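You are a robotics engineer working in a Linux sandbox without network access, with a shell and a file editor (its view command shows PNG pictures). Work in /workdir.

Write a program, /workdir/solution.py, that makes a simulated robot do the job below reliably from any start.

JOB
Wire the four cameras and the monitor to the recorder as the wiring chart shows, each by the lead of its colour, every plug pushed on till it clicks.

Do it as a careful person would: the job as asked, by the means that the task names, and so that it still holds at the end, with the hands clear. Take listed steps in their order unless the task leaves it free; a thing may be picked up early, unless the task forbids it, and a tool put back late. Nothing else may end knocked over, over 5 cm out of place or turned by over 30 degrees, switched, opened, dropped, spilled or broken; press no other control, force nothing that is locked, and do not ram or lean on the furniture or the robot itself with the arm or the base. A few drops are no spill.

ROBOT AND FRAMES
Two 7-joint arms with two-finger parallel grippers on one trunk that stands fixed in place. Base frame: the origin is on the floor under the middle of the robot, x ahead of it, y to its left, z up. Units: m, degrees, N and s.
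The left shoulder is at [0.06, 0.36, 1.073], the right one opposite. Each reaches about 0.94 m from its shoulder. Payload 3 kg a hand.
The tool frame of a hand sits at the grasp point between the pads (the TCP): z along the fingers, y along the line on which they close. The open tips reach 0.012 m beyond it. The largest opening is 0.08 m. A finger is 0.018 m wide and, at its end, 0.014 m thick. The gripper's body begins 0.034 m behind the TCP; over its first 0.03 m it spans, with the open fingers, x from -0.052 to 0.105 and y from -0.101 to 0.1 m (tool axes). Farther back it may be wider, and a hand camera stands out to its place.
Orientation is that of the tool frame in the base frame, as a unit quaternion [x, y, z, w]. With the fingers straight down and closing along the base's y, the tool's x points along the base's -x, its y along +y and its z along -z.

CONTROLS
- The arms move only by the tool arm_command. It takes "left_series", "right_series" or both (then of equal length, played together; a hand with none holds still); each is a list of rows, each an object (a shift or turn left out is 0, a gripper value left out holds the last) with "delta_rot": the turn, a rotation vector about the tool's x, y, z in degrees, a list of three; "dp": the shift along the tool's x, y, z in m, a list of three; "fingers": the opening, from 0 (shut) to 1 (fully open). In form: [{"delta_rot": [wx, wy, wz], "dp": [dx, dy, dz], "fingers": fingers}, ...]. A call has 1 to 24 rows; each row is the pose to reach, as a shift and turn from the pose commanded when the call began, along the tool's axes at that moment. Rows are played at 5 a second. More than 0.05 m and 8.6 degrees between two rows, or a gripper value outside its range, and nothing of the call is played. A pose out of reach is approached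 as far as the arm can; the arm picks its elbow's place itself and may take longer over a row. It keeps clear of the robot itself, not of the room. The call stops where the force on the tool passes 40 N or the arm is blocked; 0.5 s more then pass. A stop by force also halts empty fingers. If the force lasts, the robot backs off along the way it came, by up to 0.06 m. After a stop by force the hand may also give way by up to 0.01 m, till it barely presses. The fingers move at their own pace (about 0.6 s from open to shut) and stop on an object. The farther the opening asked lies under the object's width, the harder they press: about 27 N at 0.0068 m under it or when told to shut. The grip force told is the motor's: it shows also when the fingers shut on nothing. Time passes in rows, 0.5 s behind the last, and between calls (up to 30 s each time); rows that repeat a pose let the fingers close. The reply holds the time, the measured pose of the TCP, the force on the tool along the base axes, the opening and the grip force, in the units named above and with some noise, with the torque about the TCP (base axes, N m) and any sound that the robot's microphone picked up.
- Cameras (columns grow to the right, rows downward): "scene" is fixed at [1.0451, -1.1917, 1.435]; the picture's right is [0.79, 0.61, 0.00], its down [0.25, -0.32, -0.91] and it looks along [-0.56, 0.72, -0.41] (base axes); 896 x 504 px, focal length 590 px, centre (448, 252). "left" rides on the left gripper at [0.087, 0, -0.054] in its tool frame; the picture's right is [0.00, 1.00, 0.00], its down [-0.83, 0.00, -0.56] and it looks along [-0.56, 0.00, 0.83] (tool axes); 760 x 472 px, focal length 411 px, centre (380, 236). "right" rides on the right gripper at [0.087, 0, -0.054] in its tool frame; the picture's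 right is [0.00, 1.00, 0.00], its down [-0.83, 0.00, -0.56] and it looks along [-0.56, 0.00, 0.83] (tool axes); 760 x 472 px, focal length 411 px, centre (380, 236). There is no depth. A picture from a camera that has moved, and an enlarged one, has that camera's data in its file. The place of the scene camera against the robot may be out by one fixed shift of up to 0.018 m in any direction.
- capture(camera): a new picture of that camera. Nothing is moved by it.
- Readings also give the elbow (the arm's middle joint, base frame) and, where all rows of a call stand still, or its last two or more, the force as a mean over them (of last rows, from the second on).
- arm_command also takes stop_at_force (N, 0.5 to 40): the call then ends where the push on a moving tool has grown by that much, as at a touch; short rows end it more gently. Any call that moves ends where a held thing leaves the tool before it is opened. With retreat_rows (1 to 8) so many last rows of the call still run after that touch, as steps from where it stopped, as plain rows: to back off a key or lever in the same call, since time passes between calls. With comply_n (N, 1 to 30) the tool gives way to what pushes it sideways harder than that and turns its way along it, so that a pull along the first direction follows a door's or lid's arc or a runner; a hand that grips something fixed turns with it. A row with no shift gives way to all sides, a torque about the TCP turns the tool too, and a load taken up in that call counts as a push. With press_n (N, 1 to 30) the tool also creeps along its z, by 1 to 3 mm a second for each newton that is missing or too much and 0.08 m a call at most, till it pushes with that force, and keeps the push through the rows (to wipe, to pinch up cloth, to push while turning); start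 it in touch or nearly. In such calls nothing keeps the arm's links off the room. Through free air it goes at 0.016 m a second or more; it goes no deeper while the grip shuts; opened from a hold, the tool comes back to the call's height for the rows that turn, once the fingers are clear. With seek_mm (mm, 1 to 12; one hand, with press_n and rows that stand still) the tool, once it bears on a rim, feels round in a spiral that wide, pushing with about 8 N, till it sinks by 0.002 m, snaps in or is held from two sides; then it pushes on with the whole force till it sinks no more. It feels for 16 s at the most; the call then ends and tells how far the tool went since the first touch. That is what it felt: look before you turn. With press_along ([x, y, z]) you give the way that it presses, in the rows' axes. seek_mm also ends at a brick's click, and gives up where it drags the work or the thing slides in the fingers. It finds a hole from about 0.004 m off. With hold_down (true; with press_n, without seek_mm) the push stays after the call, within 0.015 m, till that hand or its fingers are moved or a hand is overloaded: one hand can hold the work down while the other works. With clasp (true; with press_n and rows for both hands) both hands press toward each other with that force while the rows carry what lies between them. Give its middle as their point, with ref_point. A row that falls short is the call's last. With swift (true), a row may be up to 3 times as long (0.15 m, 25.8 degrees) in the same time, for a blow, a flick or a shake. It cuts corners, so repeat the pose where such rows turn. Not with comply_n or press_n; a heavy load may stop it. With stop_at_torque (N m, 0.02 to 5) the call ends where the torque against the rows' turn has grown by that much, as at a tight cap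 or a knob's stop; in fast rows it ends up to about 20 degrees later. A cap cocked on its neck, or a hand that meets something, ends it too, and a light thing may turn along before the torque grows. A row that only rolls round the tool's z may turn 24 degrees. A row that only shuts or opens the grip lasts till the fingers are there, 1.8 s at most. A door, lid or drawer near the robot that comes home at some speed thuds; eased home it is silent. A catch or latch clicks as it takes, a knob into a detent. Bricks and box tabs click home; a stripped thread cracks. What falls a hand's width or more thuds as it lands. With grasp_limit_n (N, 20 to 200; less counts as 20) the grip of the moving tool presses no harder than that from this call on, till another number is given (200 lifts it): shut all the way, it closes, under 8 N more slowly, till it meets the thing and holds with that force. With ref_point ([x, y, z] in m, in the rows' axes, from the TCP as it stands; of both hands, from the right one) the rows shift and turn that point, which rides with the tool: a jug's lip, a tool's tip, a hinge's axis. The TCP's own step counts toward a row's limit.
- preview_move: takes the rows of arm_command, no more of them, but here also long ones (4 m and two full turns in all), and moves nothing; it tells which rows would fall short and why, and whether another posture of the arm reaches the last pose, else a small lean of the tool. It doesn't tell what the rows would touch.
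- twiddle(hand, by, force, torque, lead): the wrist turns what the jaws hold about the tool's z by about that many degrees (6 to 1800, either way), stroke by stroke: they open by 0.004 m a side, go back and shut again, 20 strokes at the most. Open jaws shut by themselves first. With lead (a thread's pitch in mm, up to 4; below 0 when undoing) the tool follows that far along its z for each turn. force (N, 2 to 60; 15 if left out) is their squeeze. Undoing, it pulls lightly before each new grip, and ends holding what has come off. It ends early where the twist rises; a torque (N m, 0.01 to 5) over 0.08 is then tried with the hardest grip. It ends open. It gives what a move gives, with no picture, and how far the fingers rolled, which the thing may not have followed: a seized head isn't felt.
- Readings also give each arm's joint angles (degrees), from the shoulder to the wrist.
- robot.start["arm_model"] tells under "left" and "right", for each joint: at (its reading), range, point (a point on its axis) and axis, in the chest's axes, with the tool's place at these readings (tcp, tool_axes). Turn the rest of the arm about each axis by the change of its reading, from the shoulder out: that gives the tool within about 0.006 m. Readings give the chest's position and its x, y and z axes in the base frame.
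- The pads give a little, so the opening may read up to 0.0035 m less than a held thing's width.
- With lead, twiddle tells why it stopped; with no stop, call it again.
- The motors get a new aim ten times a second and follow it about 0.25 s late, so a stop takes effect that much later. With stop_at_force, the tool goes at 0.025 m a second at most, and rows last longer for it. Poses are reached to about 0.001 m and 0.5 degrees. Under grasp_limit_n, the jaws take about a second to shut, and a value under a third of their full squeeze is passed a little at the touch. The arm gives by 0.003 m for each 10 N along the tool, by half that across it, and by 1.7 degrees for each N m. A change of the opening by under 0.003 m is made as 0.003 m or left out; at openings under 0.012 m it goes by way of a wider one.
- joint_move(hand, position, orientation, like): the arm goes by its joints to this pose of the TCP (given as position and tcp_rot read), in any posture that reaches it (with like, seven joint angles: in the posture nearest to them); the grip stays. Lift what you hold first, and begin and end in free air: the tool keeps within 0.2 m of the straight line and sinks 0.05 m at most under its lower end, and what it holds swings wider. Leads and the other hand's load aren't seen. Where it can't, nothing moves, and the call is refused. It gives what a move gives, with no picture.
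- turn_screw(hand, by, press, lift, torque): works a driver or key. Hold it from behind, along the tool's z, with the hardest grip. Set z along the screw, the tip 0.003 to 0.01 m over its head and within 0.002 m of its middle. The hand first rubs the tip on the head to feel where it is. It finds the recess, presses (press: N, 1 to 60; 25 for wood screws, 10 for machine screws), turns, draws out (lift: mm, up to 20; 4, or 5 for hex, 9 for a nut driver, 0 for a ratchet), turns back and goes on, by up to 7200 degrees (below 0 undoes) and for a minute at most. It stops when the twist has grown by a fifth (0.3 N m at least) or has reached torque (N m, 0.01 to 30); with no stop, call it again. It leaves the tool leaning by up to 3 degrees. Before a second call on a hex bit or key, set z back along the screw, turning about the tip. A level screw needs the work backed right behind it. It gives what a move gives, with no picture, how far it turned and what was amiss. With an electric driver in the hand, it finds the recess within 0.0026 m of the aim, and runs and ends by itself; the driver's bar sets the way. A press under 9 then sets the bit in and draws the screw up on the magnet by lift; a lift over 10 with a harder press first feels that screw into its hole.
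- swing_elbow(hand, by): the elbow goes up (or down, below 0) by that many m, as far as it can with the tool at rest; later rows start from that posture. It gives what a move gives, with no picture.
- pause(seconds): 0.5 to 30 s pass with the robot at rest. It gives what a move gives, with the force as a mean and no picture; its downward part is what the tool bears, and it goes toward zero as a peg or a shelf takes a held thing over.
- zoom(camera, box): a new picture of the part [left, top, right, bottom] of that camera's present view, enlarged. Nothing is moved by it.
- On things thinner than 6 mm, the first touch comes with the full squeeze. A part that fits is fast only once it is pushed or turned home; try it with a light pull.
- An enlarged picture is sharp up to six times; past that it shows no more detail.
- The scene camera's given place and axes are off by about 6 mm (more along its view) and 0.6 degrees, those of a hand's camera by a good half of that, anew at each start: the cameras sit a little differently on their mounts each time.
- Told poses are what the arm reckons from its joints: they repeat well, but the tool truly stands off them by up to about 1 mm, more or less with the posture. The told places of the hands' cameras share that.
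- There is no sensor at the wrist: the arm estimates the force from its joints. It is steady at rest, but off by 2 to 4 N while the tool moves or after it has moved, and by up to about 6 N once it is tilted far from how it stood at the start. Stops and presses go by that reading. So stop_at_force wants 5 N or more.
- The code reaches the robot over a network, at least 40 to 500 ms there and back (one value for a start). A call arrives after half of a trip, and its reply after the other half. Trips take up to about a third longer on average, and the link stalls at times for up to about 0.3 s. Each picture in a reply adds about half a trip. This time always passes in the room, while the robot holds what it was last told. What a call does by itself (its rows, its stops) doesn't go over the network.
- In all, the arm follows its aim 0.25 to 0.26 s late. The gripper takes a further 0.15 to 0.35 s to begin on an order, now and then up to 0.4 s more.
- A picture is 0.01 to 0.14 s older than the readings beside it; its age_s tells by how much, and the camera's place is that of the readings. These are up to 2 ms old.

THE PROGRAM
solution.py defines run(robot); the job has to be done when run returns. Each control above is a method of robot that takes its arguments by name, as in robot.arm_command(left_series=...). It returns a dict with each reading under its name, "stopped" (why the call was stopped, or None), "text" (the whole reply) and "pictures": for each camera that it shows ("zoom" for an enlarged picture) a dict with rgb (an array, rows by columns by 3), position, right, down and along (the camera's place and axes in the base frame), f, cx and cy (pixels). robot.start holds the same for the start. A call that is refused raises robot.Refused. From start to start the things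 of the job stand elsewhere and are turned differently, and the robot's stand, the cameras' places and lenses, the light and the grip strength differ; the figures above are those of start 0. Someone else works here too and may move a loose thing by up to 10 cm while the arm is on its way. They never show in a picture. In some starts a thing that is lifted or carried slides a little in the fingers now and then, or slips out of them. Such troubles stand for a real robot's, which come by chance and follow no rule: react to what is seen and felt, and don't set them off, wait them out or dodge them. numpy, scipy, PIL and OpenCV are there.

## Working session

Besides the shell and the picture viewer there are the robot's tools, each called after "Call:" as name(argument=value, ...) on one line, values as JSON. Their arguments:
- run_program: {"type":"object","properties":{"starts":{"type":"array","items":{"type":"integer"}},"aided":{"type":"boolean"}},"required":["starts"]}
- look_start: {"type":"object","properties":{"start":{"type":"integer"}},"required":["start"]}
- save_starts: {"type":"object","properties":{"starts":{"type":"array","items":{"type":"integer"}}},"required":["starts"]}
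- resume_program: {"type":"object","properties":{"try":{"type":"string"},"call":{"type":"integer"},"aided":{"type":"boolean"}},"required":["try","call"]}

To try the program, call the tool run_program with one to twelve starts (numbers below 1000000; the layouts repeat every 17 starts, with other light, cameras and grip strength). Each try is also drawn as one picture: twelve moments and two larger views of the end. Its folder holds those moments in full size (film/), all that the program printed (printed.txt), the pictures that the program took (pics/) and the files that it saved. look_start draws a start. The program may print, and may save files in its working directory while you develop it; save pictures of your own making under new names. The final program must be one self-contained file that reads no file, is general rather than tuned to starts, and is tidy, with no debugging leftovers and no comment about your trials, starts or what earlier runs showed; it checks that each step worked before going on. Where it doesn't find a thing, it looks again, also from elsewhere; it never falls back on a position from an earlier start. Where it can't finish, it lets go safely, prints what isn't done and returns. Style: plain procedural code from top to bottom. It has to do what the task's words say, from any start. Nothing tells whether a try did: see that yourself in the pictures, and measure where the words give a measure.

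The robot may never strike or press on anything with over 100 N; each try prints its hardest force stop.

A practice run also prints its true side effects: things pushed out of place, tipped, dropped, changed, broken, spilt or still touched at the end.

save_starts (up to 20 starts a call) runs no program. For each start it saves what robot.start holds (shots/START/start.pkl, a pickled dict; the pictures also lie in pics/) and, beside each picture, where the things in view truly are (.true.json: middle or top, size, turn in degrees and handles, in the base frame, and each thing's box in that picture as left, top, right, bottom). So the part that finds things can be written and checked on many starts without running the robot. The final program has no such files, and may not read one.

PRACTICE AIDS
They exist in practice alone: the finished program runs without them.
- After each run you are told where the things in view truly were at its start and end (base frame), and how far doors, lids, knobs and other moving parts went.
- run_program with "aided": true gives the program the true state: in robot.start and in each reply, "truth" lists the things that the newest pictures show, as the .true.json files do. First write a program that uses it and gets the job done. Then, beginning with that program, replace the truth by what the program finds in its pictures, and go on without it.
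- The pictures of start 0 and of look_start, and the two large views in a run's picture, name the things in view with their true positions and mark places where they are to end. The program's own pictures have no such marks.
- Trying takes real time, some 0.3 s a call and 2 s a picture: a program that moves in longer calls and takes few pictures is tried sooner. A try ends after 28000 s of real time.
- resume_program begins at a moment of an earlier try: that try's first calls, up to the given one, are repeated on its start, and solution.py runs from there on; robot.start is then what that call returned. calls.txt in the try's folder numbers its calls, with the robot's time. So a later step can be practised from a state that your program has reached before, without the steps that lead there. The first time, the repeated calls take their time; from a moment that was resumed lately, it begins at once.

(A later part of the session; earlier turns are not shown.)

```bash
cd /workdir && cat src/f_room.py src/z_run.py
```

```text
# ---------------------------------------------------------------------------------------------------- room for the hand

def lattice(xs, ys, zs):
    return np.stack(np.meshgrid(xs, ys, zs), -1).reshape(-1, 3)


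def finger_points(opening):
    sides = opening / 2 + np.array([0.0, 0.007, 0.0145])
    return np.vstack([lattice([-0.009, 0.0, 0.009], np.r_[sides, -sides], [0.012, -0.007]),
                      lattice([-0.0105, 0.0105], np.r_[sides + 0.012, -sides - 0.012], [-0.023])])


def body_points():
    """The gripper's body, the box on its front and the camera on its back, in the tool's frame."""
    width = np.linspace(-0.101, 0.101, 19)
    return np.vstack([lattice([-0.02, 0.0, 0.02], width, [-0.034]), lattice([-0.027, 0.027], width[::2], [-0.065]),
                      lattice([-0.032, 0.032], width[::2], [-0.1]),
                      lattice([-0.052, -0.035], [-0.017, 0.0, 0.017], [-0.044, -0.08]),
                      lattice([0.0905], [-0.013, 0.0, 0.013], [-0.036]),
                      lattice([0.069, 0.105], [-0.013, 0.0, 0.013], [-0.051])])


def placed(poses, points):
    return poses[:, None, :3] + np.einsum("kij,pj->kpi", tool_axes(*poses[:, 3:].T), points)


def fixed_boxes(without=None):
    """(u from, u to, n from, top) of all on the board that the hand has to keep off."""
    boxes = [(-0.28, 0.38, 0.011, 0.013), (-0.266, 0.368, 0.015, BOX_TOP), (-0.103, 0.103, 0.015, 0.071),
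             (-0.26, -0.12, 0.035, 0.125), (0.12, 0.26, 0.035, 0.125), (0.27, 0.38, 0.075, 0.14)]
    for name, u in SOCKETS.items():
        if name != without and name in S["made"]:
            boxes += [(u - 0.0085, u + 0.0085, SEATED_N - 0.026, 0.042), (u - 0.005, u + 0.005, -0.08, 0.035)]
        elif name != without:
            boxes.append((u - 0.005, u + 0.005, 0.0, 0.039))
    return boxes


def clearance(poses, opening, plugs=(), without=None):
    """For each pose, how far the hand stays off the board, the table, these plugs and whatever else stands about."""
    fingers = finger_points(opening)
    u, n, h = np.moveaxis(placed(poses, np.vstack([fingers, body_points()])), -1, 0)
    room = h[:, len(fingers):].min(1) - 0.003
    for u0, u1, n0, top in fixed_boxes(without):
        gaps = np.maximum([np.maximum(u0 - u, u - u1), n0 - n, h - top], 0.0)
        room = np.minimum(room, np.sqrt((gaps ** 2).sum(0)).min(1))
    for plug in plugs:
        axis, (u0, n0, h0) = way(plug["heading"]), plug["centre"]
        along = np.clip((u - u0) * axis[0] + (n - n0) * axis[1], -0.014, 0.019)
        gaps = np.sqrt((u - u0 - along * axis[0]) ** 2 + (n - n0 - along * axis[1]) ** 2 + np.maximum(h - h0, 0) ** 2)
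        room = np.minimum(room, gaps.min(1) - 0.006)
    if "others" in S:
        apart = ndimage.map_coordinates(S["others"], [(n - AREA[1][0]) / 0.002, (u - AREA[0][0]) / 0.002], order=1,
                                        mode="nearest")
        room = np.minimum(room, np.hypot(apart, np.maximum(h - 0.068, 0.0)).min(1) - 0.002)
    return room


def note_other_things(view):
    """Keep, for each spot of the table, how far it is from anything bulky that is neither a lead nor the board."""
    grid = level_grid(*AREA, 0.0, 0.002)
    known = np.maximum.reduce([seen_as(view, name, grid) for name in COLOURS + ("wood",)]) > 0.3
    red = sample(view["rgb"], project(view, grid))[..., 0]
    bright = known & (red > 0.68 * np.percentile(red[known], 60)) if known.any() else known
    bright = ndimage.binary_opening(ndimage.binary_closing(bright, np.ones((7, 7))), np.ones((9, 9)))
    labels, count = ndimage.label(bright)
    if count:
        largest = labels == 1 + np.bincount(labels.ravel())[1:].argmax()
        table = cv2.convexHull(np.argwhere(largest)[:, ::-1].astype(np.int32))
        inside = cv2.erode(cv2.fillConvexPoly(np.zeros(known.shape, np.uint8), table, 1), np.ones((7, 7))) > 0
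        foreign = ~known & inside & in_picture(view, project(view, grid)) & ~behind_fingers(view, grid)
        bulky = ndimage.binary_opening(foreign & ((grid[..., 1] < 0.0) | (grid[..., 0] > 0.42)), np.ones((10, 10)))
        S["others"] = 0.002 * ndimage.distance_transform_edt(~bulky) if bulky.any() else np.ones(known.shape)


def in_reach(poses):
    """Whether the wrist stays within the arm's length and the last joint within its range."""
    finger_axis = tool_axes(*poses[:, 3:].T)[:, :, 2] @ S["axes"].T
    flange = S["origin"] + poses[:, :3] @ S["axes"].T - 0.207 * finger_axis - SHOULDER
    along = (flange * finger_axis).sum(1)
    wrist = np.hypot(np.linalg.norm(flange - along[:, None] * finger_axis, axis=1) - 0.088, along)
    twist = poses[:, 3] + S["yaw"] - np.degrees(np.arctan2(flange[:, 1], flange[:, 0]))
    return (wrist < 0.711) & (twist > -118.0) & (twist < 210.0)


def usable_heading(heading, place):
    """The same heading, counted the way round that suits the wrist at this place."""
    outward = S["origin"] + S["axes"] @ place - SHOULDER
    middle = np.degrees(np.arctan2(outward[1], outward[0])) + 46.0 - S["yaw"]
    return middle + wrap(heading - middle)


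def docking_pose(socket, held, roll, n=SEATED_N):
    """The pose that has the held plug in line with this socket, with its middle at n."""
    axes = Rotation.from_euler("y", roll, degrees=True).as_matrix() @ tool_axes(90.0, held[3])
    heading, lean, pitch = Rotation.from_matrix(axes @ FINGERS_DOWN).as_euler("ZXY", degrees=True)
    return np.r_[np.array([SOCKETS[socket], n, SOCKET_H]) - axes @ held[:3], heading, -pitch, lean]


def docking_roll(socket, held):
    """The least roll about the plug with which the hand can push it home, or None."""
    rolls = np.arange(0.0, -28.0, -3.0)
    poses = np.array([docking_pose(socket, held, roll, SEATED_N + 0.002) for roll in rolls])
    good = in_reach(poses) & (clearance(poses, RELEASE - 0.002, without=socket) > 0.0015)
    return rolls[good.argmax()] if good.any() else None


def docking_line(socket, held):
    """The poses 0.05 and 0.032 before the socket, if need be with the plug a little off level, or None."""
    for slant in (0.0, 2.0, -2.0, 4.0, -4.0, 6.0):
        swing = (tool_axes(90.0, held[3]) - tool_axes(90.0, held[3] + slant)).T @ way(90.0)
        slanted = held + np.r_[0.022 * swing, slant]
        roll = docking_roll(socket, slanted)
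        if roll is not None:
            return [docking_pose(socket, slanted, roll, n) for n in (-0.05, -0.032)]
    return None


# -------------------------------------------------------------------------------------------------------------- the job

def drop_missing_plugs(view):
    """Forget the plugs that are no longer on their sockets."""
    body = lattice(np.arange(-0.012, 0.013, 0.002), np.arange(-0.014, 0.007, 0.002), [0.0])
    for name, colour in list(S["made"].items()):
        if cable_share(view, body + seat_of(name), [colour]) < 0.25:
            note_unplugged(name)


def is_apart(plug, plugs, distance):
    return all(np.linalg.norm(plug["centre"] - other["centre"]) > distance for other in plugs)


def missing_colours(plugs):
    return [colour for colour in COLOURS if sum(plug["colour"] == colour for plug in plugs) < free_ends(colour)]


def survey(aside):
    """Look over the table from this far aside. Gives the picture and the loose plugs, each with a picture of it.

    While plugs are missing, it looks from lower down on either side, and then closely at what may be one of them.
    """
    move(raised(S["at"], 0.12))
    views, plugs, doubtful = [], [], []
    for shift in ([0, 0, 0, 0, 0, 0], [0.2, -0.04, -0.14, 0, 5, 0], [-0.18, -0.04, -0.14, 0, 5, 0]):
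        move(shifted(OVERVIEW + shift, aside * np.array([-1.0, -1.0, 0.0])), opening=0.08, wait=1)
        views.append(look())
        if len(views) == 1:
            S["overview"] = views[0]
            note_other_things(views[0])
            drop_missing_plugs(views[0])
        for colour in COLOURS:
            for plug in find_plugs(views[-1], colour)[:free_ends(colour)]:
                plug = dict(fit_plug(views[-1:], plug, LYING), view=views[-1])
                if is_apart(plug, plugs, 0.012):
                    (plugs if plug["match"] > 0.45 else doubtful).append(plug)
        if not missing_colours(plugs):
            break
    checked = []
    for plug in sorted(doubtful, key=lambda item: -item["score"]):
        if plug["colour"] in missing_colours(plugs) and is_apart(plug, plugs + checked, 0.02) and len(checked) < 2:
            checked.append(plug)
            seen = look_closely(plug, plug["heading"], turns=(0.0,))
            if seen and is_apart(seen[1], plugs, 0.012):
                plugs.append(dict(seen[1], view=seen[0]))
    return views[0], plugs


def steps_for_plug(chart, view, plug, others, tilts):
    """The ways to go on with this loose plug, each with its cost."""
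    colour, steps = plug["colour"], []
    sockets = [name for name in chart[colour] if name not in S["made"]]
    twin = next((other for other in others if other["colour"] == colour), None)
    free = twin is not None and lies_free(view, plug, twin)
    for socket, twin_socket in zip(sockets, sockets[::-1]):
        plan = plan_grasp(plug["view"], plug, tilts[socket], others)
        if plan:
            step = {"do": "take", "socket": socket, "heading": plan[1][3], "cost": plan[0], "laying": None,
                    "limit": max(plan[0], 3.0) + 6.0 + 4.0 * failures_near(plug["centre"])}
            steps.append(step)
            if socket != twin_socket:
                cost, poses = plan_laying(view, colour, socket, twin_socket, others)
                drawing = plan_drawing(view, plug, twin, socket, twin_socket, others) if free else np.inf
                step["laying"] = poses if cost + 4.0 < drawing else None
                step["cost"] += 0.3 * min(cost + 4.0, drawing) + 0.002 * abs(poses[0][3] - step["heading"])
    if all(step["cost"] > 4.0 for step in steps):
        plan = plan_push(plug["view"], plug, others)
        if plan:
            steps.append({"do": "push", "socket": None, "heading": plan[1][3], "cost": 2.0 + len(sockets) + plan[0]})
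    return steps


def choose_step(chart, view, plugs):
    """What to do next. A lead that is begun is finished first; of the others, those nearest the board come first,
    since a wired lead loops over what lies there."""
    steps, tilts = [], {socket: grasp_tilts(socket) for socket in SOCKETS if socket not in S["made"]}
    for plug in plugs:
        nearest = max(other["centre"][1] for other in plugs if other["colour"] == plug["colour"])
        rank = (-15.0 if free_ends(plug["colour"]) == 1 else -100.0 * nearest) + 3.0 * failures_near(plug["centre"])
        for step in steps_for_plug(chart, view, plug, [other for other in plugs if other is not plug], tilts):
            steps.append(dict(step, plug=plug, colour=plug["colour"], place=plug["centre"], cost=rank + step["cost"]))
    for socket, colour in S["made"].items():
        if free_ends(colour) == 1:
            twin_socket = next(name for name in chart[colour] if name != socket)
            steps.append({"do": "unplug", "socket": socket, "colour": colour, "place": seat_of(socket),
                          "laying": plan_laying(view, colour, socket, twin_socket, plugs)[1],
                          "cost": -6.0 + 4.0 * failures_near(seat_of(socket))})
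    return min(steps, key=lambda step: step["cost"], default=None)


def do_step(step, view, plugs):
    held = None
    if step["do"] == "push":
        push_aside(step["plug"], step["heading"])
    elif step["do"] == "take":
        held = grasp(step["plug"], step["socket"], step["heading"], step["limit"])
    else:
        held = take_off(step["socket"])
    if held is not None:
        laid = step["laying"] is None or lift_out_and_lay(step["laying"])
        if not (laid and push_on(step["colour"], step["socket"], held)):
            put_down(view, step["colour"], held, plugs)
    if step["do"] != "take" or step["socket"] not in S["made"]:
        S["failed"].append(step["place"])


def plugs_not_home():
    """Look closely along the row of sockets. Gives those whose plug stands out, sits askew or may have popped."""
    plugs = {}
    for group in (("DOOR", "YARD", "CH 1"), ("CH 2", "CH 3", "CH 4", "OUT"), ("GATE", "SHED", "MONITOR")):
        view = look_down_on(np.mean([seat_of(name) for name in group], 0), 90.0)
        plugs.update({name: seated_plug(view, name) for name in group if view and name in S["made"]})
    return [name for k, name in enumerate(sorted(plugs, key=lambda name: plugs[name]["centre"][1]))
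            if plugs[name]["centre"][1] < SEATED_N - 0.003 or abs(plugs[name]["heading"] - 90.0) > 5.5 or k < S["pops"]]


def wire(chart):
    """Work until every plug is seen to be home or nothing more helps. Gives the sockets whose plugs are in doubt."""
    aside = 0.0
    for steps_left in range(40, -1, -1):
        view, plugs = survey(aside)
        step = choose_step(chart, view, plugs) if steps_left else None
        if step is None and steps_left and len(S["made"]) < len(SOCKETS) and aside < 0.05:
            aside += 0.03
            continue
        if step is None:
            loose = plugs_not_home()
            if not loose or not steps_left:
                return loose
            step = {"do": "unplug", "socket": loose[0], "colour": S["made"][loose[0]], "place": seat_of(loose[0]),
                    "laying": None}
        do_step(step, view, plugs)
        aside = 0.0


def do_job():
    park_left_arm()
    if not find_board():
        return "Not done: the recorder and its sockets were not found; nothing is wired."
    chart = read_chart()
    if chart is None:
        return "Not done: the wiring chart could not be read; nothing is wired."
    print("Chart:", "; ".join(f"{device} to {socket} by {colour}" for colour, (device, socket) in chart.items()))
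    loose = wire(chart)
    move(raised(S["at"], 0.12), OVERVIEW)
    left = [name for name in SOCKETS if name not in S["made"] or name in loose]
    return "Not done: no plug is home on " + ", ".join(left) + "." if left else "All ten plugs are home."


def run(robot):
    S.update(robot=robot, reply=robot.start, made={}, failed=[], pops=0)
    try:
        print(do_job())
    except robot.Refused as refusal:
        robot.arm_command(right_series=[{"fingers": OPENING / 0.08}])
        robot.arm_command(right_series=[{"dp": [0.0, 0.0, -0.025 * k]} for k in (1, 2, 3)])
        print(f"Not done: a move was refused ({refusal}); no plug is on", ", ".join(set(SOCKETS) - set(S["made"])))
```

```bash
cd /workdir && cat src/g_work.py
```

```text
# -------------------------------------------------------------------------------------------------------- taking a plug

def tip_drop(tilt, roll, opening):
    """How far the lowest corner of the fingers lies under the grasp point."""
    tilt, roll = np.radians(tilt), np.radians(roll)
    return ((0.012 * np.cos(tilt) + 0.009 * np.abs(np.sin(tilt))) * np.cos(roll)
            + (opening / 2 + 0.0145) * np.abs(np.sin(roll)))


def cable_share(view, points, colours=COLOURS):
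    """The part of these spots (last axis but one) that shows one of these colours."""
    return np.maximum.reduce([seen_as(view, colour, points) for colour in colours]).mean(-1)


def all_but(colour):
    return [other for other in COLOURS if other != colour]


def spots_around(places, headings, along, across):
    """A grid of spots on the table round each place, laid out along its heading."""
    grid = lattice(along, across, [0.0])
    forward, left = [np.reshape(way(headings + turn).T, (-1, 1, 3)) for turn in (0.0, 90.0)]
    return places[:, None] * [1, 1, 0] + grid[:, :1] * forward + grid[:, 1:2] * left + 0.003 * UP


def crowding(view, places, headings, colour, plugs, doubt=0.0):
    """How bad each place would be for a plug of this colour, by the other leads near it, if it may be off by doubt."""
    along, across = np.arange(-0.021 - doubt, 0.022 + doubt, 0.003), np.arange(-0.04 - doubt, 0.041 + doubt, 0.002)
    weights = np.repeat(ramp(-np.abs(across), -0.04 - doubt, doubt - 0.016), len(along)) / len(along)
    spots = spots_around(places, headings, along, across)
    cost = 1.8 * np.maximum.reduce([seen_as(view, other, spots) for other in all_but(colour)]) @ weights
    for plug in plugs:
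        if plug["colour"] != colour:
            apart = np.linalg.norm((places - plug["centre"])[:, :2] / [0.06 + doubt, 0.045 + doubt], axis=1)
            cost += 8.0 * np.maximum(1.0 - apart, 0.0)
    return cost


def lies_under_cable(view, plug):
    """Whether another lead crosses over this plug, or over its cable just behind it."""
    line = np.vstack([[tip_of(plug, along) for along in np.arange(-0.026, 0.005, 0.001)],
                      trace_cable(view, plug, 0.028)])
    ahead = np.array([tip_of(plug, along) + 0.006 * UP for along in np.arange(-0.015, 0.048, 0.001)])
    aside = 0.0115 * way(plug["heading"] + 90.0)
    return len(line) * cable_share(view, line, all_but(plug["colour"])) > 1.5 or any(
        min(seen_as(view, colour, spots).sum() for spots in (ahead[20:-20], ahead + aside, ahead - aside)) > 1.0
        for colour in all_but(plug["colour"]))


def lies_free(view, plug, twin):
    """Whether the cable can be followed from one plug to the other without touching another lead."""
    cable = trace_cable(view, plug, 0.42)
    arrived = np.linalg.norm(cable - twin["centre"], axis=1) < 0.025
    if arrived.argmax() < 10 or lies_under_cable(view, twin):
        return False
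    cable = cable[:arrived.argmax()]
    run = np.gradient(cable, axis=0)
    beside = spots_around(cable, np.degrees(np.arctan2(run[:, 1], run[:, 0])), [0.0], [-0.009, -0.006, 0.006, 0.009])
    return cable_share(view, beside, all_but(plug["colour"])).sum() < 0.5


def hold_of(plug, pose):
    """How a hand in this pose holds the plug: its middle in the tool's frame and the tilt that makes it level."""
    centre = tool_axes(*pose[3:]).T @ (plug["centre"] - pose[:3])
    return np.array([centre[0], 0.0, centre[2], pose[4] - plug["pitch"]])


def grasp_tilts(socket):
    """The tilts of the hand with which a plug can be taken for this socket, each with its cost."""
    tilts = {}
    for tilt in (6.0, 10.0, 14.0, 18.0, 21.0):
        centre = tool_axes(90.0, tilt).T @ [0.0, 0.004, -0.008]
        rolls = [docking_roll(socket, np.r_[centre, tilt + slip]) for slip in (0.0, -3.0)]
        if rolls[0] is not None:
            tilts[tilt] = 0.03 * abs(tilt - 9.0) + 0.02 * abs(rolls[0]) + (rolls[1] is None)
    return tilts


def plan_grasp(view, plug, tilts, others):
    """The best way to take this plug with one of these tilts: (cost, pose, opening), or None.

    The hand may be turned against the plug, which the closing fingers then bring into line.
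    """
    shift, tilt, roll = [x.ravel() for x in np.meshgrid([-0.002, -0.006, 0.002], list(tilts), [0.0, -7.0, 7.0])]
    middle = plug["centre"] + shift[:, None] * axis_of(plug)
    basic = (np.array([tilts[t] for t in tilt]) + 80.0 * np.abs(shift + 0.002) + 0.08 * np.abs(roll)
             + 9.0 * lies_under_cable(view, plug))
    tilt, best = tilt + plug["pitch"], None
    for turn in (0.0, -9.0, 9.0, -18.0, 18.0, -30.0, 30.0, -42.0, 42.0) if tilts else ():
        if best and best[0] < basic.min() + 0.06 * abs(turn):
            break
        heading = usable_heading(plug["heading"] + turn, plug["centre"])
        opening = max(OPENING, (0.024 + 0.018 * way(abs(turn))[1]) / way(turn)[0])
        close, far = [cable_share(view, spots_around(middle, heading, np.arange(-0.011, 0.012, 0.002),
                                                     np.r_[inner:outer:0.002, -inner:-outer:-0.002]), colours)
                      for inner, outer, colours in ((0.009, opening / 2 + 0.0025, all_but(plug["colour"])),
                                                    (opening / 2 + 0.0035, opening / 2 + 0.0165, COLOURS))]
        front = spots_around(middle, heading, np.arange(0.012, 0.027, 0.002), np.arange(-0.008, 0.009, 0.002))
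        ahead = cable_share(view, front, set(all_but(plug["colour"])) - {"white"})
        over_cables = np.maximum(close, far) > 0.015
        height = np.maximum(plug["centre"][2] - 0.0065, 0.0042 * over_cables) + tip_drop(tilt, roll, opening)
        poses = np.c_[middle[:, :2], height, heading + 0 * tilt, tilt, roll]
        finger_axis = tool_axes(heading, tilt, roll)[:, :, 2]
        depth = (middle[:, 2] - height) / finger_axis[:, 2]
        poses[:, :2] -= finger_axis[:, :2] * depth[:, None]
        room = clearance(poses, opening, others)
        cost = (basic + abs(turn) * (0.06 + 0.02 * np.abs(roll) + 40.0 * np.maximum(depth - 0.0085, 0.0))
                + 6.0 * ramp(close, 0.01, 0.1) + 3.0 * far + 4.0 * ramp(ahead, 0.05, 0.2) * (turn != 0)
                + over_cables * (1.0 + 0.05 * tilt + 3.0 * (roll != 0)) + 200.0 * np.maximum(0.007 - room, 0.0))
        cost += 1500.0 * np.maximum(depth - 0.0098, 0.0)
        cost[(room < 0.003) | (depth > 0.0113) | ~in_reach(poses) | ~in_reach(poses + [0, 0, 0.06, 0, 0, 0])] = np.inf
        if cost.min() < (best[0] if best else np.inf):
            best = cost.min(), poses[cost.argmin()], opening
    return best


def travel(goal, **options):
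    """Go to this pose by way of a height that clears the leads and the board."""
    return move(raised(S["at"], 0.12), raised(goal, 0.12), goal, **options)


def look_down_on(place, heading):
    """A close picture of this place from nearly straight above, or None."""
    for tilt, slant in ((-10.0, 12.0), (0.0, 18.0), (10.0, 27.0), (20.0, 36.0)):
        camera = place + 0.2 * (UP - np.tan(np.radians(slant)) * way(heading))
        pose = np.r_[camera - tool_axes(heading, tilt) @ CAMERA, heading, tilt, 0.0]
        pose = raised(pose, 0.125)
        if in_reach(pose[None])[0]:
            return look() if travel(pose, opening=OPENING, wait=1) else None
    return None


def plugs_around(view, place, reach=0.13):
    ranges = (place[0] - reach, place[0] + reach), (min(place[1], 0.0) - reach, min(place[1] + reach, 0.008))
    return [plug for colour in COLOURS for plug in find_plugs(view, colour, *ranges)[:free_ends(colour)]]


def free_ends(colour):
    return 2 - list(S["made"].values()).count(colour)


def look_closely(plug, heading, turns=(0.0, 50.0, -50.0)):
    """Find the plug afresh from above, if need be from other sides: (picture, plug, the plugs around it), or None."""
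    for turn in turns:
        view = look_down_on(plug["centre"], usable_heading(heading + turn, plug["centre"]))
        around = [fit_plug([view], other, LYING) for other in plugs_around(view, plug["centre"])] if view else []
        around = [other for other in around if other["match"] > 0.3]
        same = [other for other in around if other["colour"] == plug["colour"]
                and np.linalg.norm(other["centre"] - plug["centre"]) < 0.04]
        if same:
            found = max(same, key=lambda other: other["score"])
            return dict(view, wider=S["overview"]), found, [other for other in around if other is not found]
    return None


def lower_onto(pose, opening):
    """Bring the fingers down to this pose, gently at the end. True if they got there or nearly."""
    if not move_exactly(shifted(pose, 0.016 * UP), step=0.02, opening=opening):
        return False
    move(pose, step=0.004, stop_at_force=7.0)
    return S["at"][2] - pose[2] < 0.004


def holds_plug():
    return 0.0125 < S["reply"]["right_gripper_width"] < 0.0175


def caught_a_cable(colour):
    """Whether another lead's cable has come up between the fingers."""
    fingertips = lattice([0.009], np.arange(-0.017, 0.0175, 0.001), np.arange(-0.004, 0.0085, 0.001))
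    return cable_share(look(), placed(S["at"][None], fingertips)[0], all_but(colour)) > 0.06


def grasp(plug, socket, heading, limit):
    """Take the plug by its body and lift it, unless a close look puts that over the limit. Gives the hold, or None."""
    seen = look_closely(plug, heading)
    tilts = grasp_tilts(socket)
    plan = seen and plan_grasp(seen[0], seen[1], tilts, seen[2])
    if not plan or plan[0] > limit:
        return None
    view, plug, others = seen
    hover = shifted(plan[1], 0.05 * UP)
    if not move(raised(hover, S["at"][2] - 0.03), hover, opening=plan[2], wait=1):
        return None
    found = fit_plug([view, look()], plug, (0.003, 0.003, 0.003, 5.0, 4.0))
    if found["match"] < plug["match"] - 0.25 - 0.1 * failures_near(plug["centre"]):
        return None
    found["centre"][2] = max(PLUG_H, found["centre"][2] + 0.001)
    plug = dict(found, pitch=0.0 if abs(found["pitch"]) < 5.0 else found["pitch"])
    plan = plan_grasp(view, plug, tilts, others)
    if not plan or not lower_onto(plan[1], plan[2]):
        return None
    move(S["at"], opening=0.0)
    held, low = hold_of(plug, S["at"]), S["at"]
    if holds_plug():
        under_sockets = (low[:3] + 0.03 * way(low[3]))[1] + 0.006
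        if under_sockets > 0.0:
            move(shifted(low, [0.0, -under_sockets, 0.002]), step=0.01)
        move(shifted(S["at"], 0.05 * UP - 0.01 * way(low[3])), step=0.02)
    if holds_plug() and not caught_a_cable(plug["colour"]):
        return held
    if holds_plug():
        move(shifted(low, 0.012 * UP), step=0.02)
        move(low, step=0.004, stop_at_force=7.0)
    move(S["at"], opening=plan[2])
    return None


def push_length(view, plug, course, others):
    """How far the plug is best pushed on this course, by where it ends and what it meets on the way: (cost, length)."""
    lengths = np.arange(0.015, 0.125, 0.005)
    places = plug["centre"] + lengths[:, None] * way(course)
    heading = usable_heading(plug["heading"], plug["centre"])
    takes = np.c_[places[:, :2], np.tile([0.016, heading, 14.0, 0.0], (len(places), 1))]
    along, share = [x.ravel() for x in np.meshgrid(np.arange(-0.12, 0.026, 0.003), np.linspace(0.0, 1.0, 30))]
    reach = (lengths[:, None] + 0.008) * np.interp(along, [-0.12, -0.03], [0.4, 1.0])
    swept = (plug["centre"] + along[:, None] * way(plug["heading"]) + (reach * share)[..., None] * way(course)
             - 0.005 * UP)
    cost = (crowding(view, places, plug["heading"], plug["colour"], others) + 12.0 * lengths
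            + 800.0 * (lengths + 0.008) * cable_share(view, swept, all_but(plug["colour"]))
            + 500.0 * np.clip(0.009 - clearance(takes, OPENING, others), 0.0, 0.009)
            + 150.0 * np.maximum(places[:, 1] + 0.085, 0.0) + 200.0 * np.maximum(-0.24 - places[:, 1], 0.0))
    return cost.min(), lengths[cost.argmin()]


def plan_push(view, plug, others):
    """How to push the plug aside, by its body or cable, to where it can be taken: (cost, first pose, last pose)."""
    cable = trace_cable(view, plug, 0.075)
    plugged = [colour for colour in all_but(plug["colour"]) if free_ends(colour) < 2]
    best = None
    for side in (90.0, -90.0, 70.0, -70.0, 110.0, -110.0):
        course = plug["heading"] + side
        worth, length = push_length(view, plug, course, others)
        if worth > 12.0:
            continue
        # Each touch: a point on the side to be pushed, how high the fingertips may stay there, and its cost.
        touches = [(tip_of(plug, -0.006) - (0.0087 + 0.014 * abs(way(side)[0])) * way(course), 0.005, 0.0)]
        for index in range(3, len(cable) - 3, 3):
            piece = cable[max(index - 4, 0):index + 5]
            behind = ((cable[index] - piece) @ way(course)).max() + 0.0025
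            touches.append((cable[index] - behind * way(course), 0.001, 0.5 + 0.1 * index))
        # The back of the fingers pushes when the hand faces against the course, their front when it faces along it.
        which, facing, tilt = [x.ravel() for x in np.meshgrid(range(len(touches)), [180.0, 0.0], [0.0, 12.0, 24.0])]
        point, tips, extra = [np.array([touches[k][part] for k in which]) for part in range(3)]
        lean, height = np.where(facing, tilt, -tilt), tips + tip_drop(tilt, 0.0, 0.0)
        gap = 0.003 + (0.009 - (height - point[:, 2]) * way(lean)[1]) / way(tilt)[0]
        first = np.c_[(point - gap[:, None] * way(course))[:, :2], height,
                      usable_heading(course + facing, plug["centre"]), tilt, 0 * tilt]
        last = first + np.r_[(length + 0.003) * way(course), 0, 0, 0]
        above = first - np.c_[0.03 * tool_axes(*first[:, 3:].T)[:, :, 2], np.zeros((len(first), 3))]
        room = np.minimum.reduce([clearance(first, 0.0, others + [plug]), clearance(above, 0.0),
                                  clearance((first + last) / 2, 0.0), clearance(last, 0.0)])
        lane = spots_around(point, course, np.arange(-0.024, length, 0.002), np.arange(-0.018, 0.019, 0.002))
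        foreign = cable_share(view, lane, all_but(plug["colour"])) * (length + 0.024)
        fixed = cable_share(view, lane, plugged) * (length + 0.024) if plugged else 0.0
        cost = (worth + extra + 0.02 * abs(abs(side) - 90.0) + 0.03 * np.abs(lean - 6.0) + 5.0 * (lean < 0)
                + 200.0 * np.maximum(0.004 - room, 0.0) + np.where(which, 900.0, 150.0) * foreign + 700.0 * fixed)
        cost[(room < 0.001) | ~in_reach(first) | ~in_reach(last)] = np.inf
        if cost.min() < (best[0] if best else np.inf):
            best = cost.min(), first[cost.argmin()], last[cost.argmin()]
    return best


def push_aside(plug, heading):
    """Set the shut fingers beside the plug and push it to where there is room to take it."""
    seen = look_closely(plug, heading)
    plan = seen and plan_push(*seen)
    if not plan:
        return False
    _, first, last = plan
    finger_axis = tool_axes(*first[3:])[:, 2]
    above = shifted(first, -0.07 * finger_axis)
    if not (move(raised(above, 0.12), above, opening=0.0)
            and move_exactly(shifted(first, -0.016 * finger_axis), step=0.02)):
        return False
    move(first, step=0.004, stop_at_force=7.0)
    if S["reply"]["stopped"]:
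        move(shifted(S["at"], 0.0005 * UP))
    move(np.r_[last[:2], S["at"][2:]], step=0.01)
    off = shifted(S["at"], 0.008 * (first - last)[:3] / np.linalg.norm(first - last))
    move(off, shifted(off, 0.06 * UP), step=0.02)
    return True


# ------------------------------------------------------------------------------------------------------------- carrying

def laying_cost(view, places, headings, colour, plugs):
    """How bad each place would be for the lead's second plug."""
    return (crowding(view, places, headings, colour, plugs, 0.012) + 60.0 * np.maximum(places[:, 1] + 0.1, 0.0)
            + 600.0 * np.maximum(np.abs(places[:, 0] - 0.06) - 0.245, 0.0))


def plan_drawing(view, plug, twin, socket, twin_socket, plugs):
    """The cost of taking a free lead straight to this socket, its other plug trailing over the table."""
    goal, place = np.array([SOCKETS[socket], -0.06, PLUG_H]), twin["centre"]
    for hand in np.linspace(plug["centre"], goal, 10):
        place = hand + (place - hand) * min(1.0, LEASH / np.linalg.norm(place - hand))
    reach = (place - goal)[0] * np.sign(SOCKETS[twin_socket] - SOCKETS[socket])
    if reach < 0.26 or place[1] < -0.262:
        return np.inf
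    return laying_cost(view, place[None], twin["heading"], plug["colour"], plugs)[0]


def plan_laying(view, colour, socket, twin_socket, plugs):
    """Where to lay the lead's other plug on the way to this socket: (cost, the hand's poses).

    The hand comes down along an arc that keeps the cable taut, so the plug lies down pointing away from it.
    """
    goal, side = np.array([SOCKETS[socket], -0.075, 0.0]), np.sign(SOCKETS[twin_socket] - SOCKETS[socket])
    places = lattice(goal[0] + side * np.arange(0.26, 0.37, 0.02), np.arange(-0.17, -0.105, 0.01), [0.0])
    span = np.linalg.norm(goal - places, axis=1)
    inward = (goal - places) / span[:, None]
    heading = usable_heading(np.degrees(np.arctan2(inward[:, 1], inward[:, 0])), goal)
    hanging = np.c_[places + HANGING_H * UP, heading, 10.0 + 0 * span, 0 * span]
    cost = (laying_cost(view, places + [0.0, 0.01, 0.0], heading, colour, plugs) + 20.0 * ~in_reach(hanging)
            + 20.0 * np.abs(span - 0.34) + 4.0 * failures_near(places))
    k = cost.argmin()
    arc = [shifted(hanging[k], run * inward[k] + UP * (np.sqrt(LEAD ** 2 - run ** 2) + 0.005 - HANGING_H))
           for run in np.linspace(0.02, min(span[k], 0.355), 10)]
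    return cost[k], [hanging[k]] + arc


def failures_near(places):
    return sum(np.linalg.norm(places - place, axis=-1) < 0.03 for place in S["failed"])


def lift_out_and_lay(poses):
    """Lift the whole lead out from among the others and lay it back on top of them. True if it is still held."""
    places = lattice(np.arange(-0.24, 0.37, 0.02), np.arange(-0.17, -0.12, 0.02), [HANGING_H])
    tops = np.c_[places, np.tile([S["at"][3], 10.0, 0.0], (len(places), 1))]
    too_far = [not in_reach(along_glide(top, poses[0], np.linspace(0.0, 0.9, 10))).all() for top in tops]
    top = tops[(np.linalg.norm(places[:, :2] - S["at"][:2], axis=1) + too_far).argmin()]
    heights = np.r_[0.31:0.375:0.01, 0.376:0.392:0.003, 0.393:0.418:0.001, 0.422, 0.43, HANGING_H]
    slowly = [np.r_[top[:2], height, top[3:]] for height in heights]
    return (move(np.r_[top[:2], 0.2, top[3:]], np.r_[top[:2], 0.3, top[3:]], step=0.022) and holds_plug()
            and move(*slowly) and holds_plug() and glide(poses[0]) and holds_plug()
            and move(*poses[1:], step=0.02) and holds_plug())


def push_on(colour, socket, held):
    """Carry the held plug to the socket and push it on. True once it has clicked home."""
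    line = docking_line(socket, held)
    if line is None:
        return False
    over = shifted(line[0], [0.0, -0.012, 0.11 - line[0][2]])
    first = S["at"] + 0.25 * (over - S["at"]) * [1, 0, 0, 0, 0, 0]
    first[1:3] = min(first[1], -0.07), max(first[2], 0.135)
    if not move(first, over, line[0], step=0.025, wait=1):
        return False
    for rise in (0.0, 0.0025, -0.0025):
        if not holds_plug():
            return False
        found, match = fit_held_plug(look(), measured_pose(S["at"][3]), held)
        if match > 0.36:
            held[:] = found
        elif rise:
            return False
        line = docking_line(socket, held)
        if line is None or not move_exactly(shifted(line[1], rise * UP), step=0.012):
            return False
        inward = tool_axes(*S["at"][3:]).T @ way(90.0)
        move(S["at"], wait=2, press_n=22.0, seek_mm=4.0, press_along=inward.tolist())
        if "snap" in S["reply"]["text"]:
            S["made"][socket] = colour
            move(S["at"], opening=RELEASE)
            move(shifted(S["at"], -0.045 * tool_axes(*S["at"][3:])[:, 2]), step=0.02)
            return True
        move(shifted(S["at"], -0.02 * way(90.0)), step=0.005)
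        move(line[0], step=0.015, wait=1)
    return False


def seat_of(socket):
    return np.array([SOCKETS[socket], SEATED_N, SOCKET_H])


def seated_plug(view, socket):
    """Where the plug on this socket is in a close picture."""
    home = {"colour": S["made"][socket], "centre": seat_of(socket), "heading": 90.0, "pitch": 0.0}
    return fit_plug([view], home, LYING)


def note_unplugged(socket):
    """This socket is free again, which accounts for one pop that was heard."""
    del S["made"][socket]
    S["pops"] = max(S["pops"] - 1, 0)


def take_off(socket):
    """Take the plug on this socket by its body and draw it off. Gives the hold, or None."""
    view, tilts = look_down_on(seat_of(socket), 90.0), grasp_tilts(socket)
    if view is None or not tilts:
        return None
    plug, tilt = seated_plug(view, socket), min(tilts, key=tilts.get)
    held = np.r_[tool_axes(90.0, tilt).T @ [0.0, 0.003, -0.007], tilt]
    pose = shifted(docking_pose(socket, held, docking_roll(socket, held) or 0.0, plug["centre"][1]),
                   [plug["centre"][0] - SOCKETS[socket], 0.0, 0.0])
    above = shifted(pose, -0.035 * tool_axes(*pose[3:])[:, 2])
    if not (move(raised(above, 0.12), opening=RELEASE + 0.002) and move_exactly(above, step=0.02)
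            and move(pose, step=0.004, stop_at_force=7.0) and move(S["at"], opening=0.0) and holds_plug()):
        move(S["at"], opening=RELEASE + 0.002)
        move(above, step=0.02)
        return None
    move(shifted(S["at"], -0.02 * way(90.0)), step=0.003)
    note_unplugged(socket)
    move(shifted(S["at"], [0.0, -0.025, 0.04]), step=0.015)
    return held


def put_down(view, colour, held, plugs):
    """Lay the held plug on a clear spot nearby and let go."""
    if holds_plug():
        places = lattice(S["at"][0] + np.arange(-0.08, 0.09, 0.02), np.arange(-0.18, -0.09, 0.02), [0.0])
        tilt = np.clip(held[3], 0.0, 21.0)
        height = max(PLUG_H + 0.001 - (tool_axes(90.0, tilt) @ held[:3])[2], 0.002 + tip_drop(tilt, 0.0, OPENING))
        poses = np.c_[places[:, :2], np.tile([height, 90.0, tilt, 0.0], (len(places), 1))]
        cost = (crowding(view, places, 90.0, colour, plugs) + 3.0 * np.linalg.norm(places[:, :2] - S["at"][:2], axis=1)
                + 10.0 * (clearance(poses, OPENING) < 0.004) + 10.0 * ~in_reach(poses))
        pose = poses[cost.argmin()]
        move(raised(S["at"], 0.07), raised(pose, 0.07), shifted(pose, 0.015 * UP), step=0.025)
        move(pose, step=0.004, stop_at_force=7.0)
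    move(S["at"], opening=OPENING)
    move(shifted(S["at"], 0.04 * UP), step=0.02)
```

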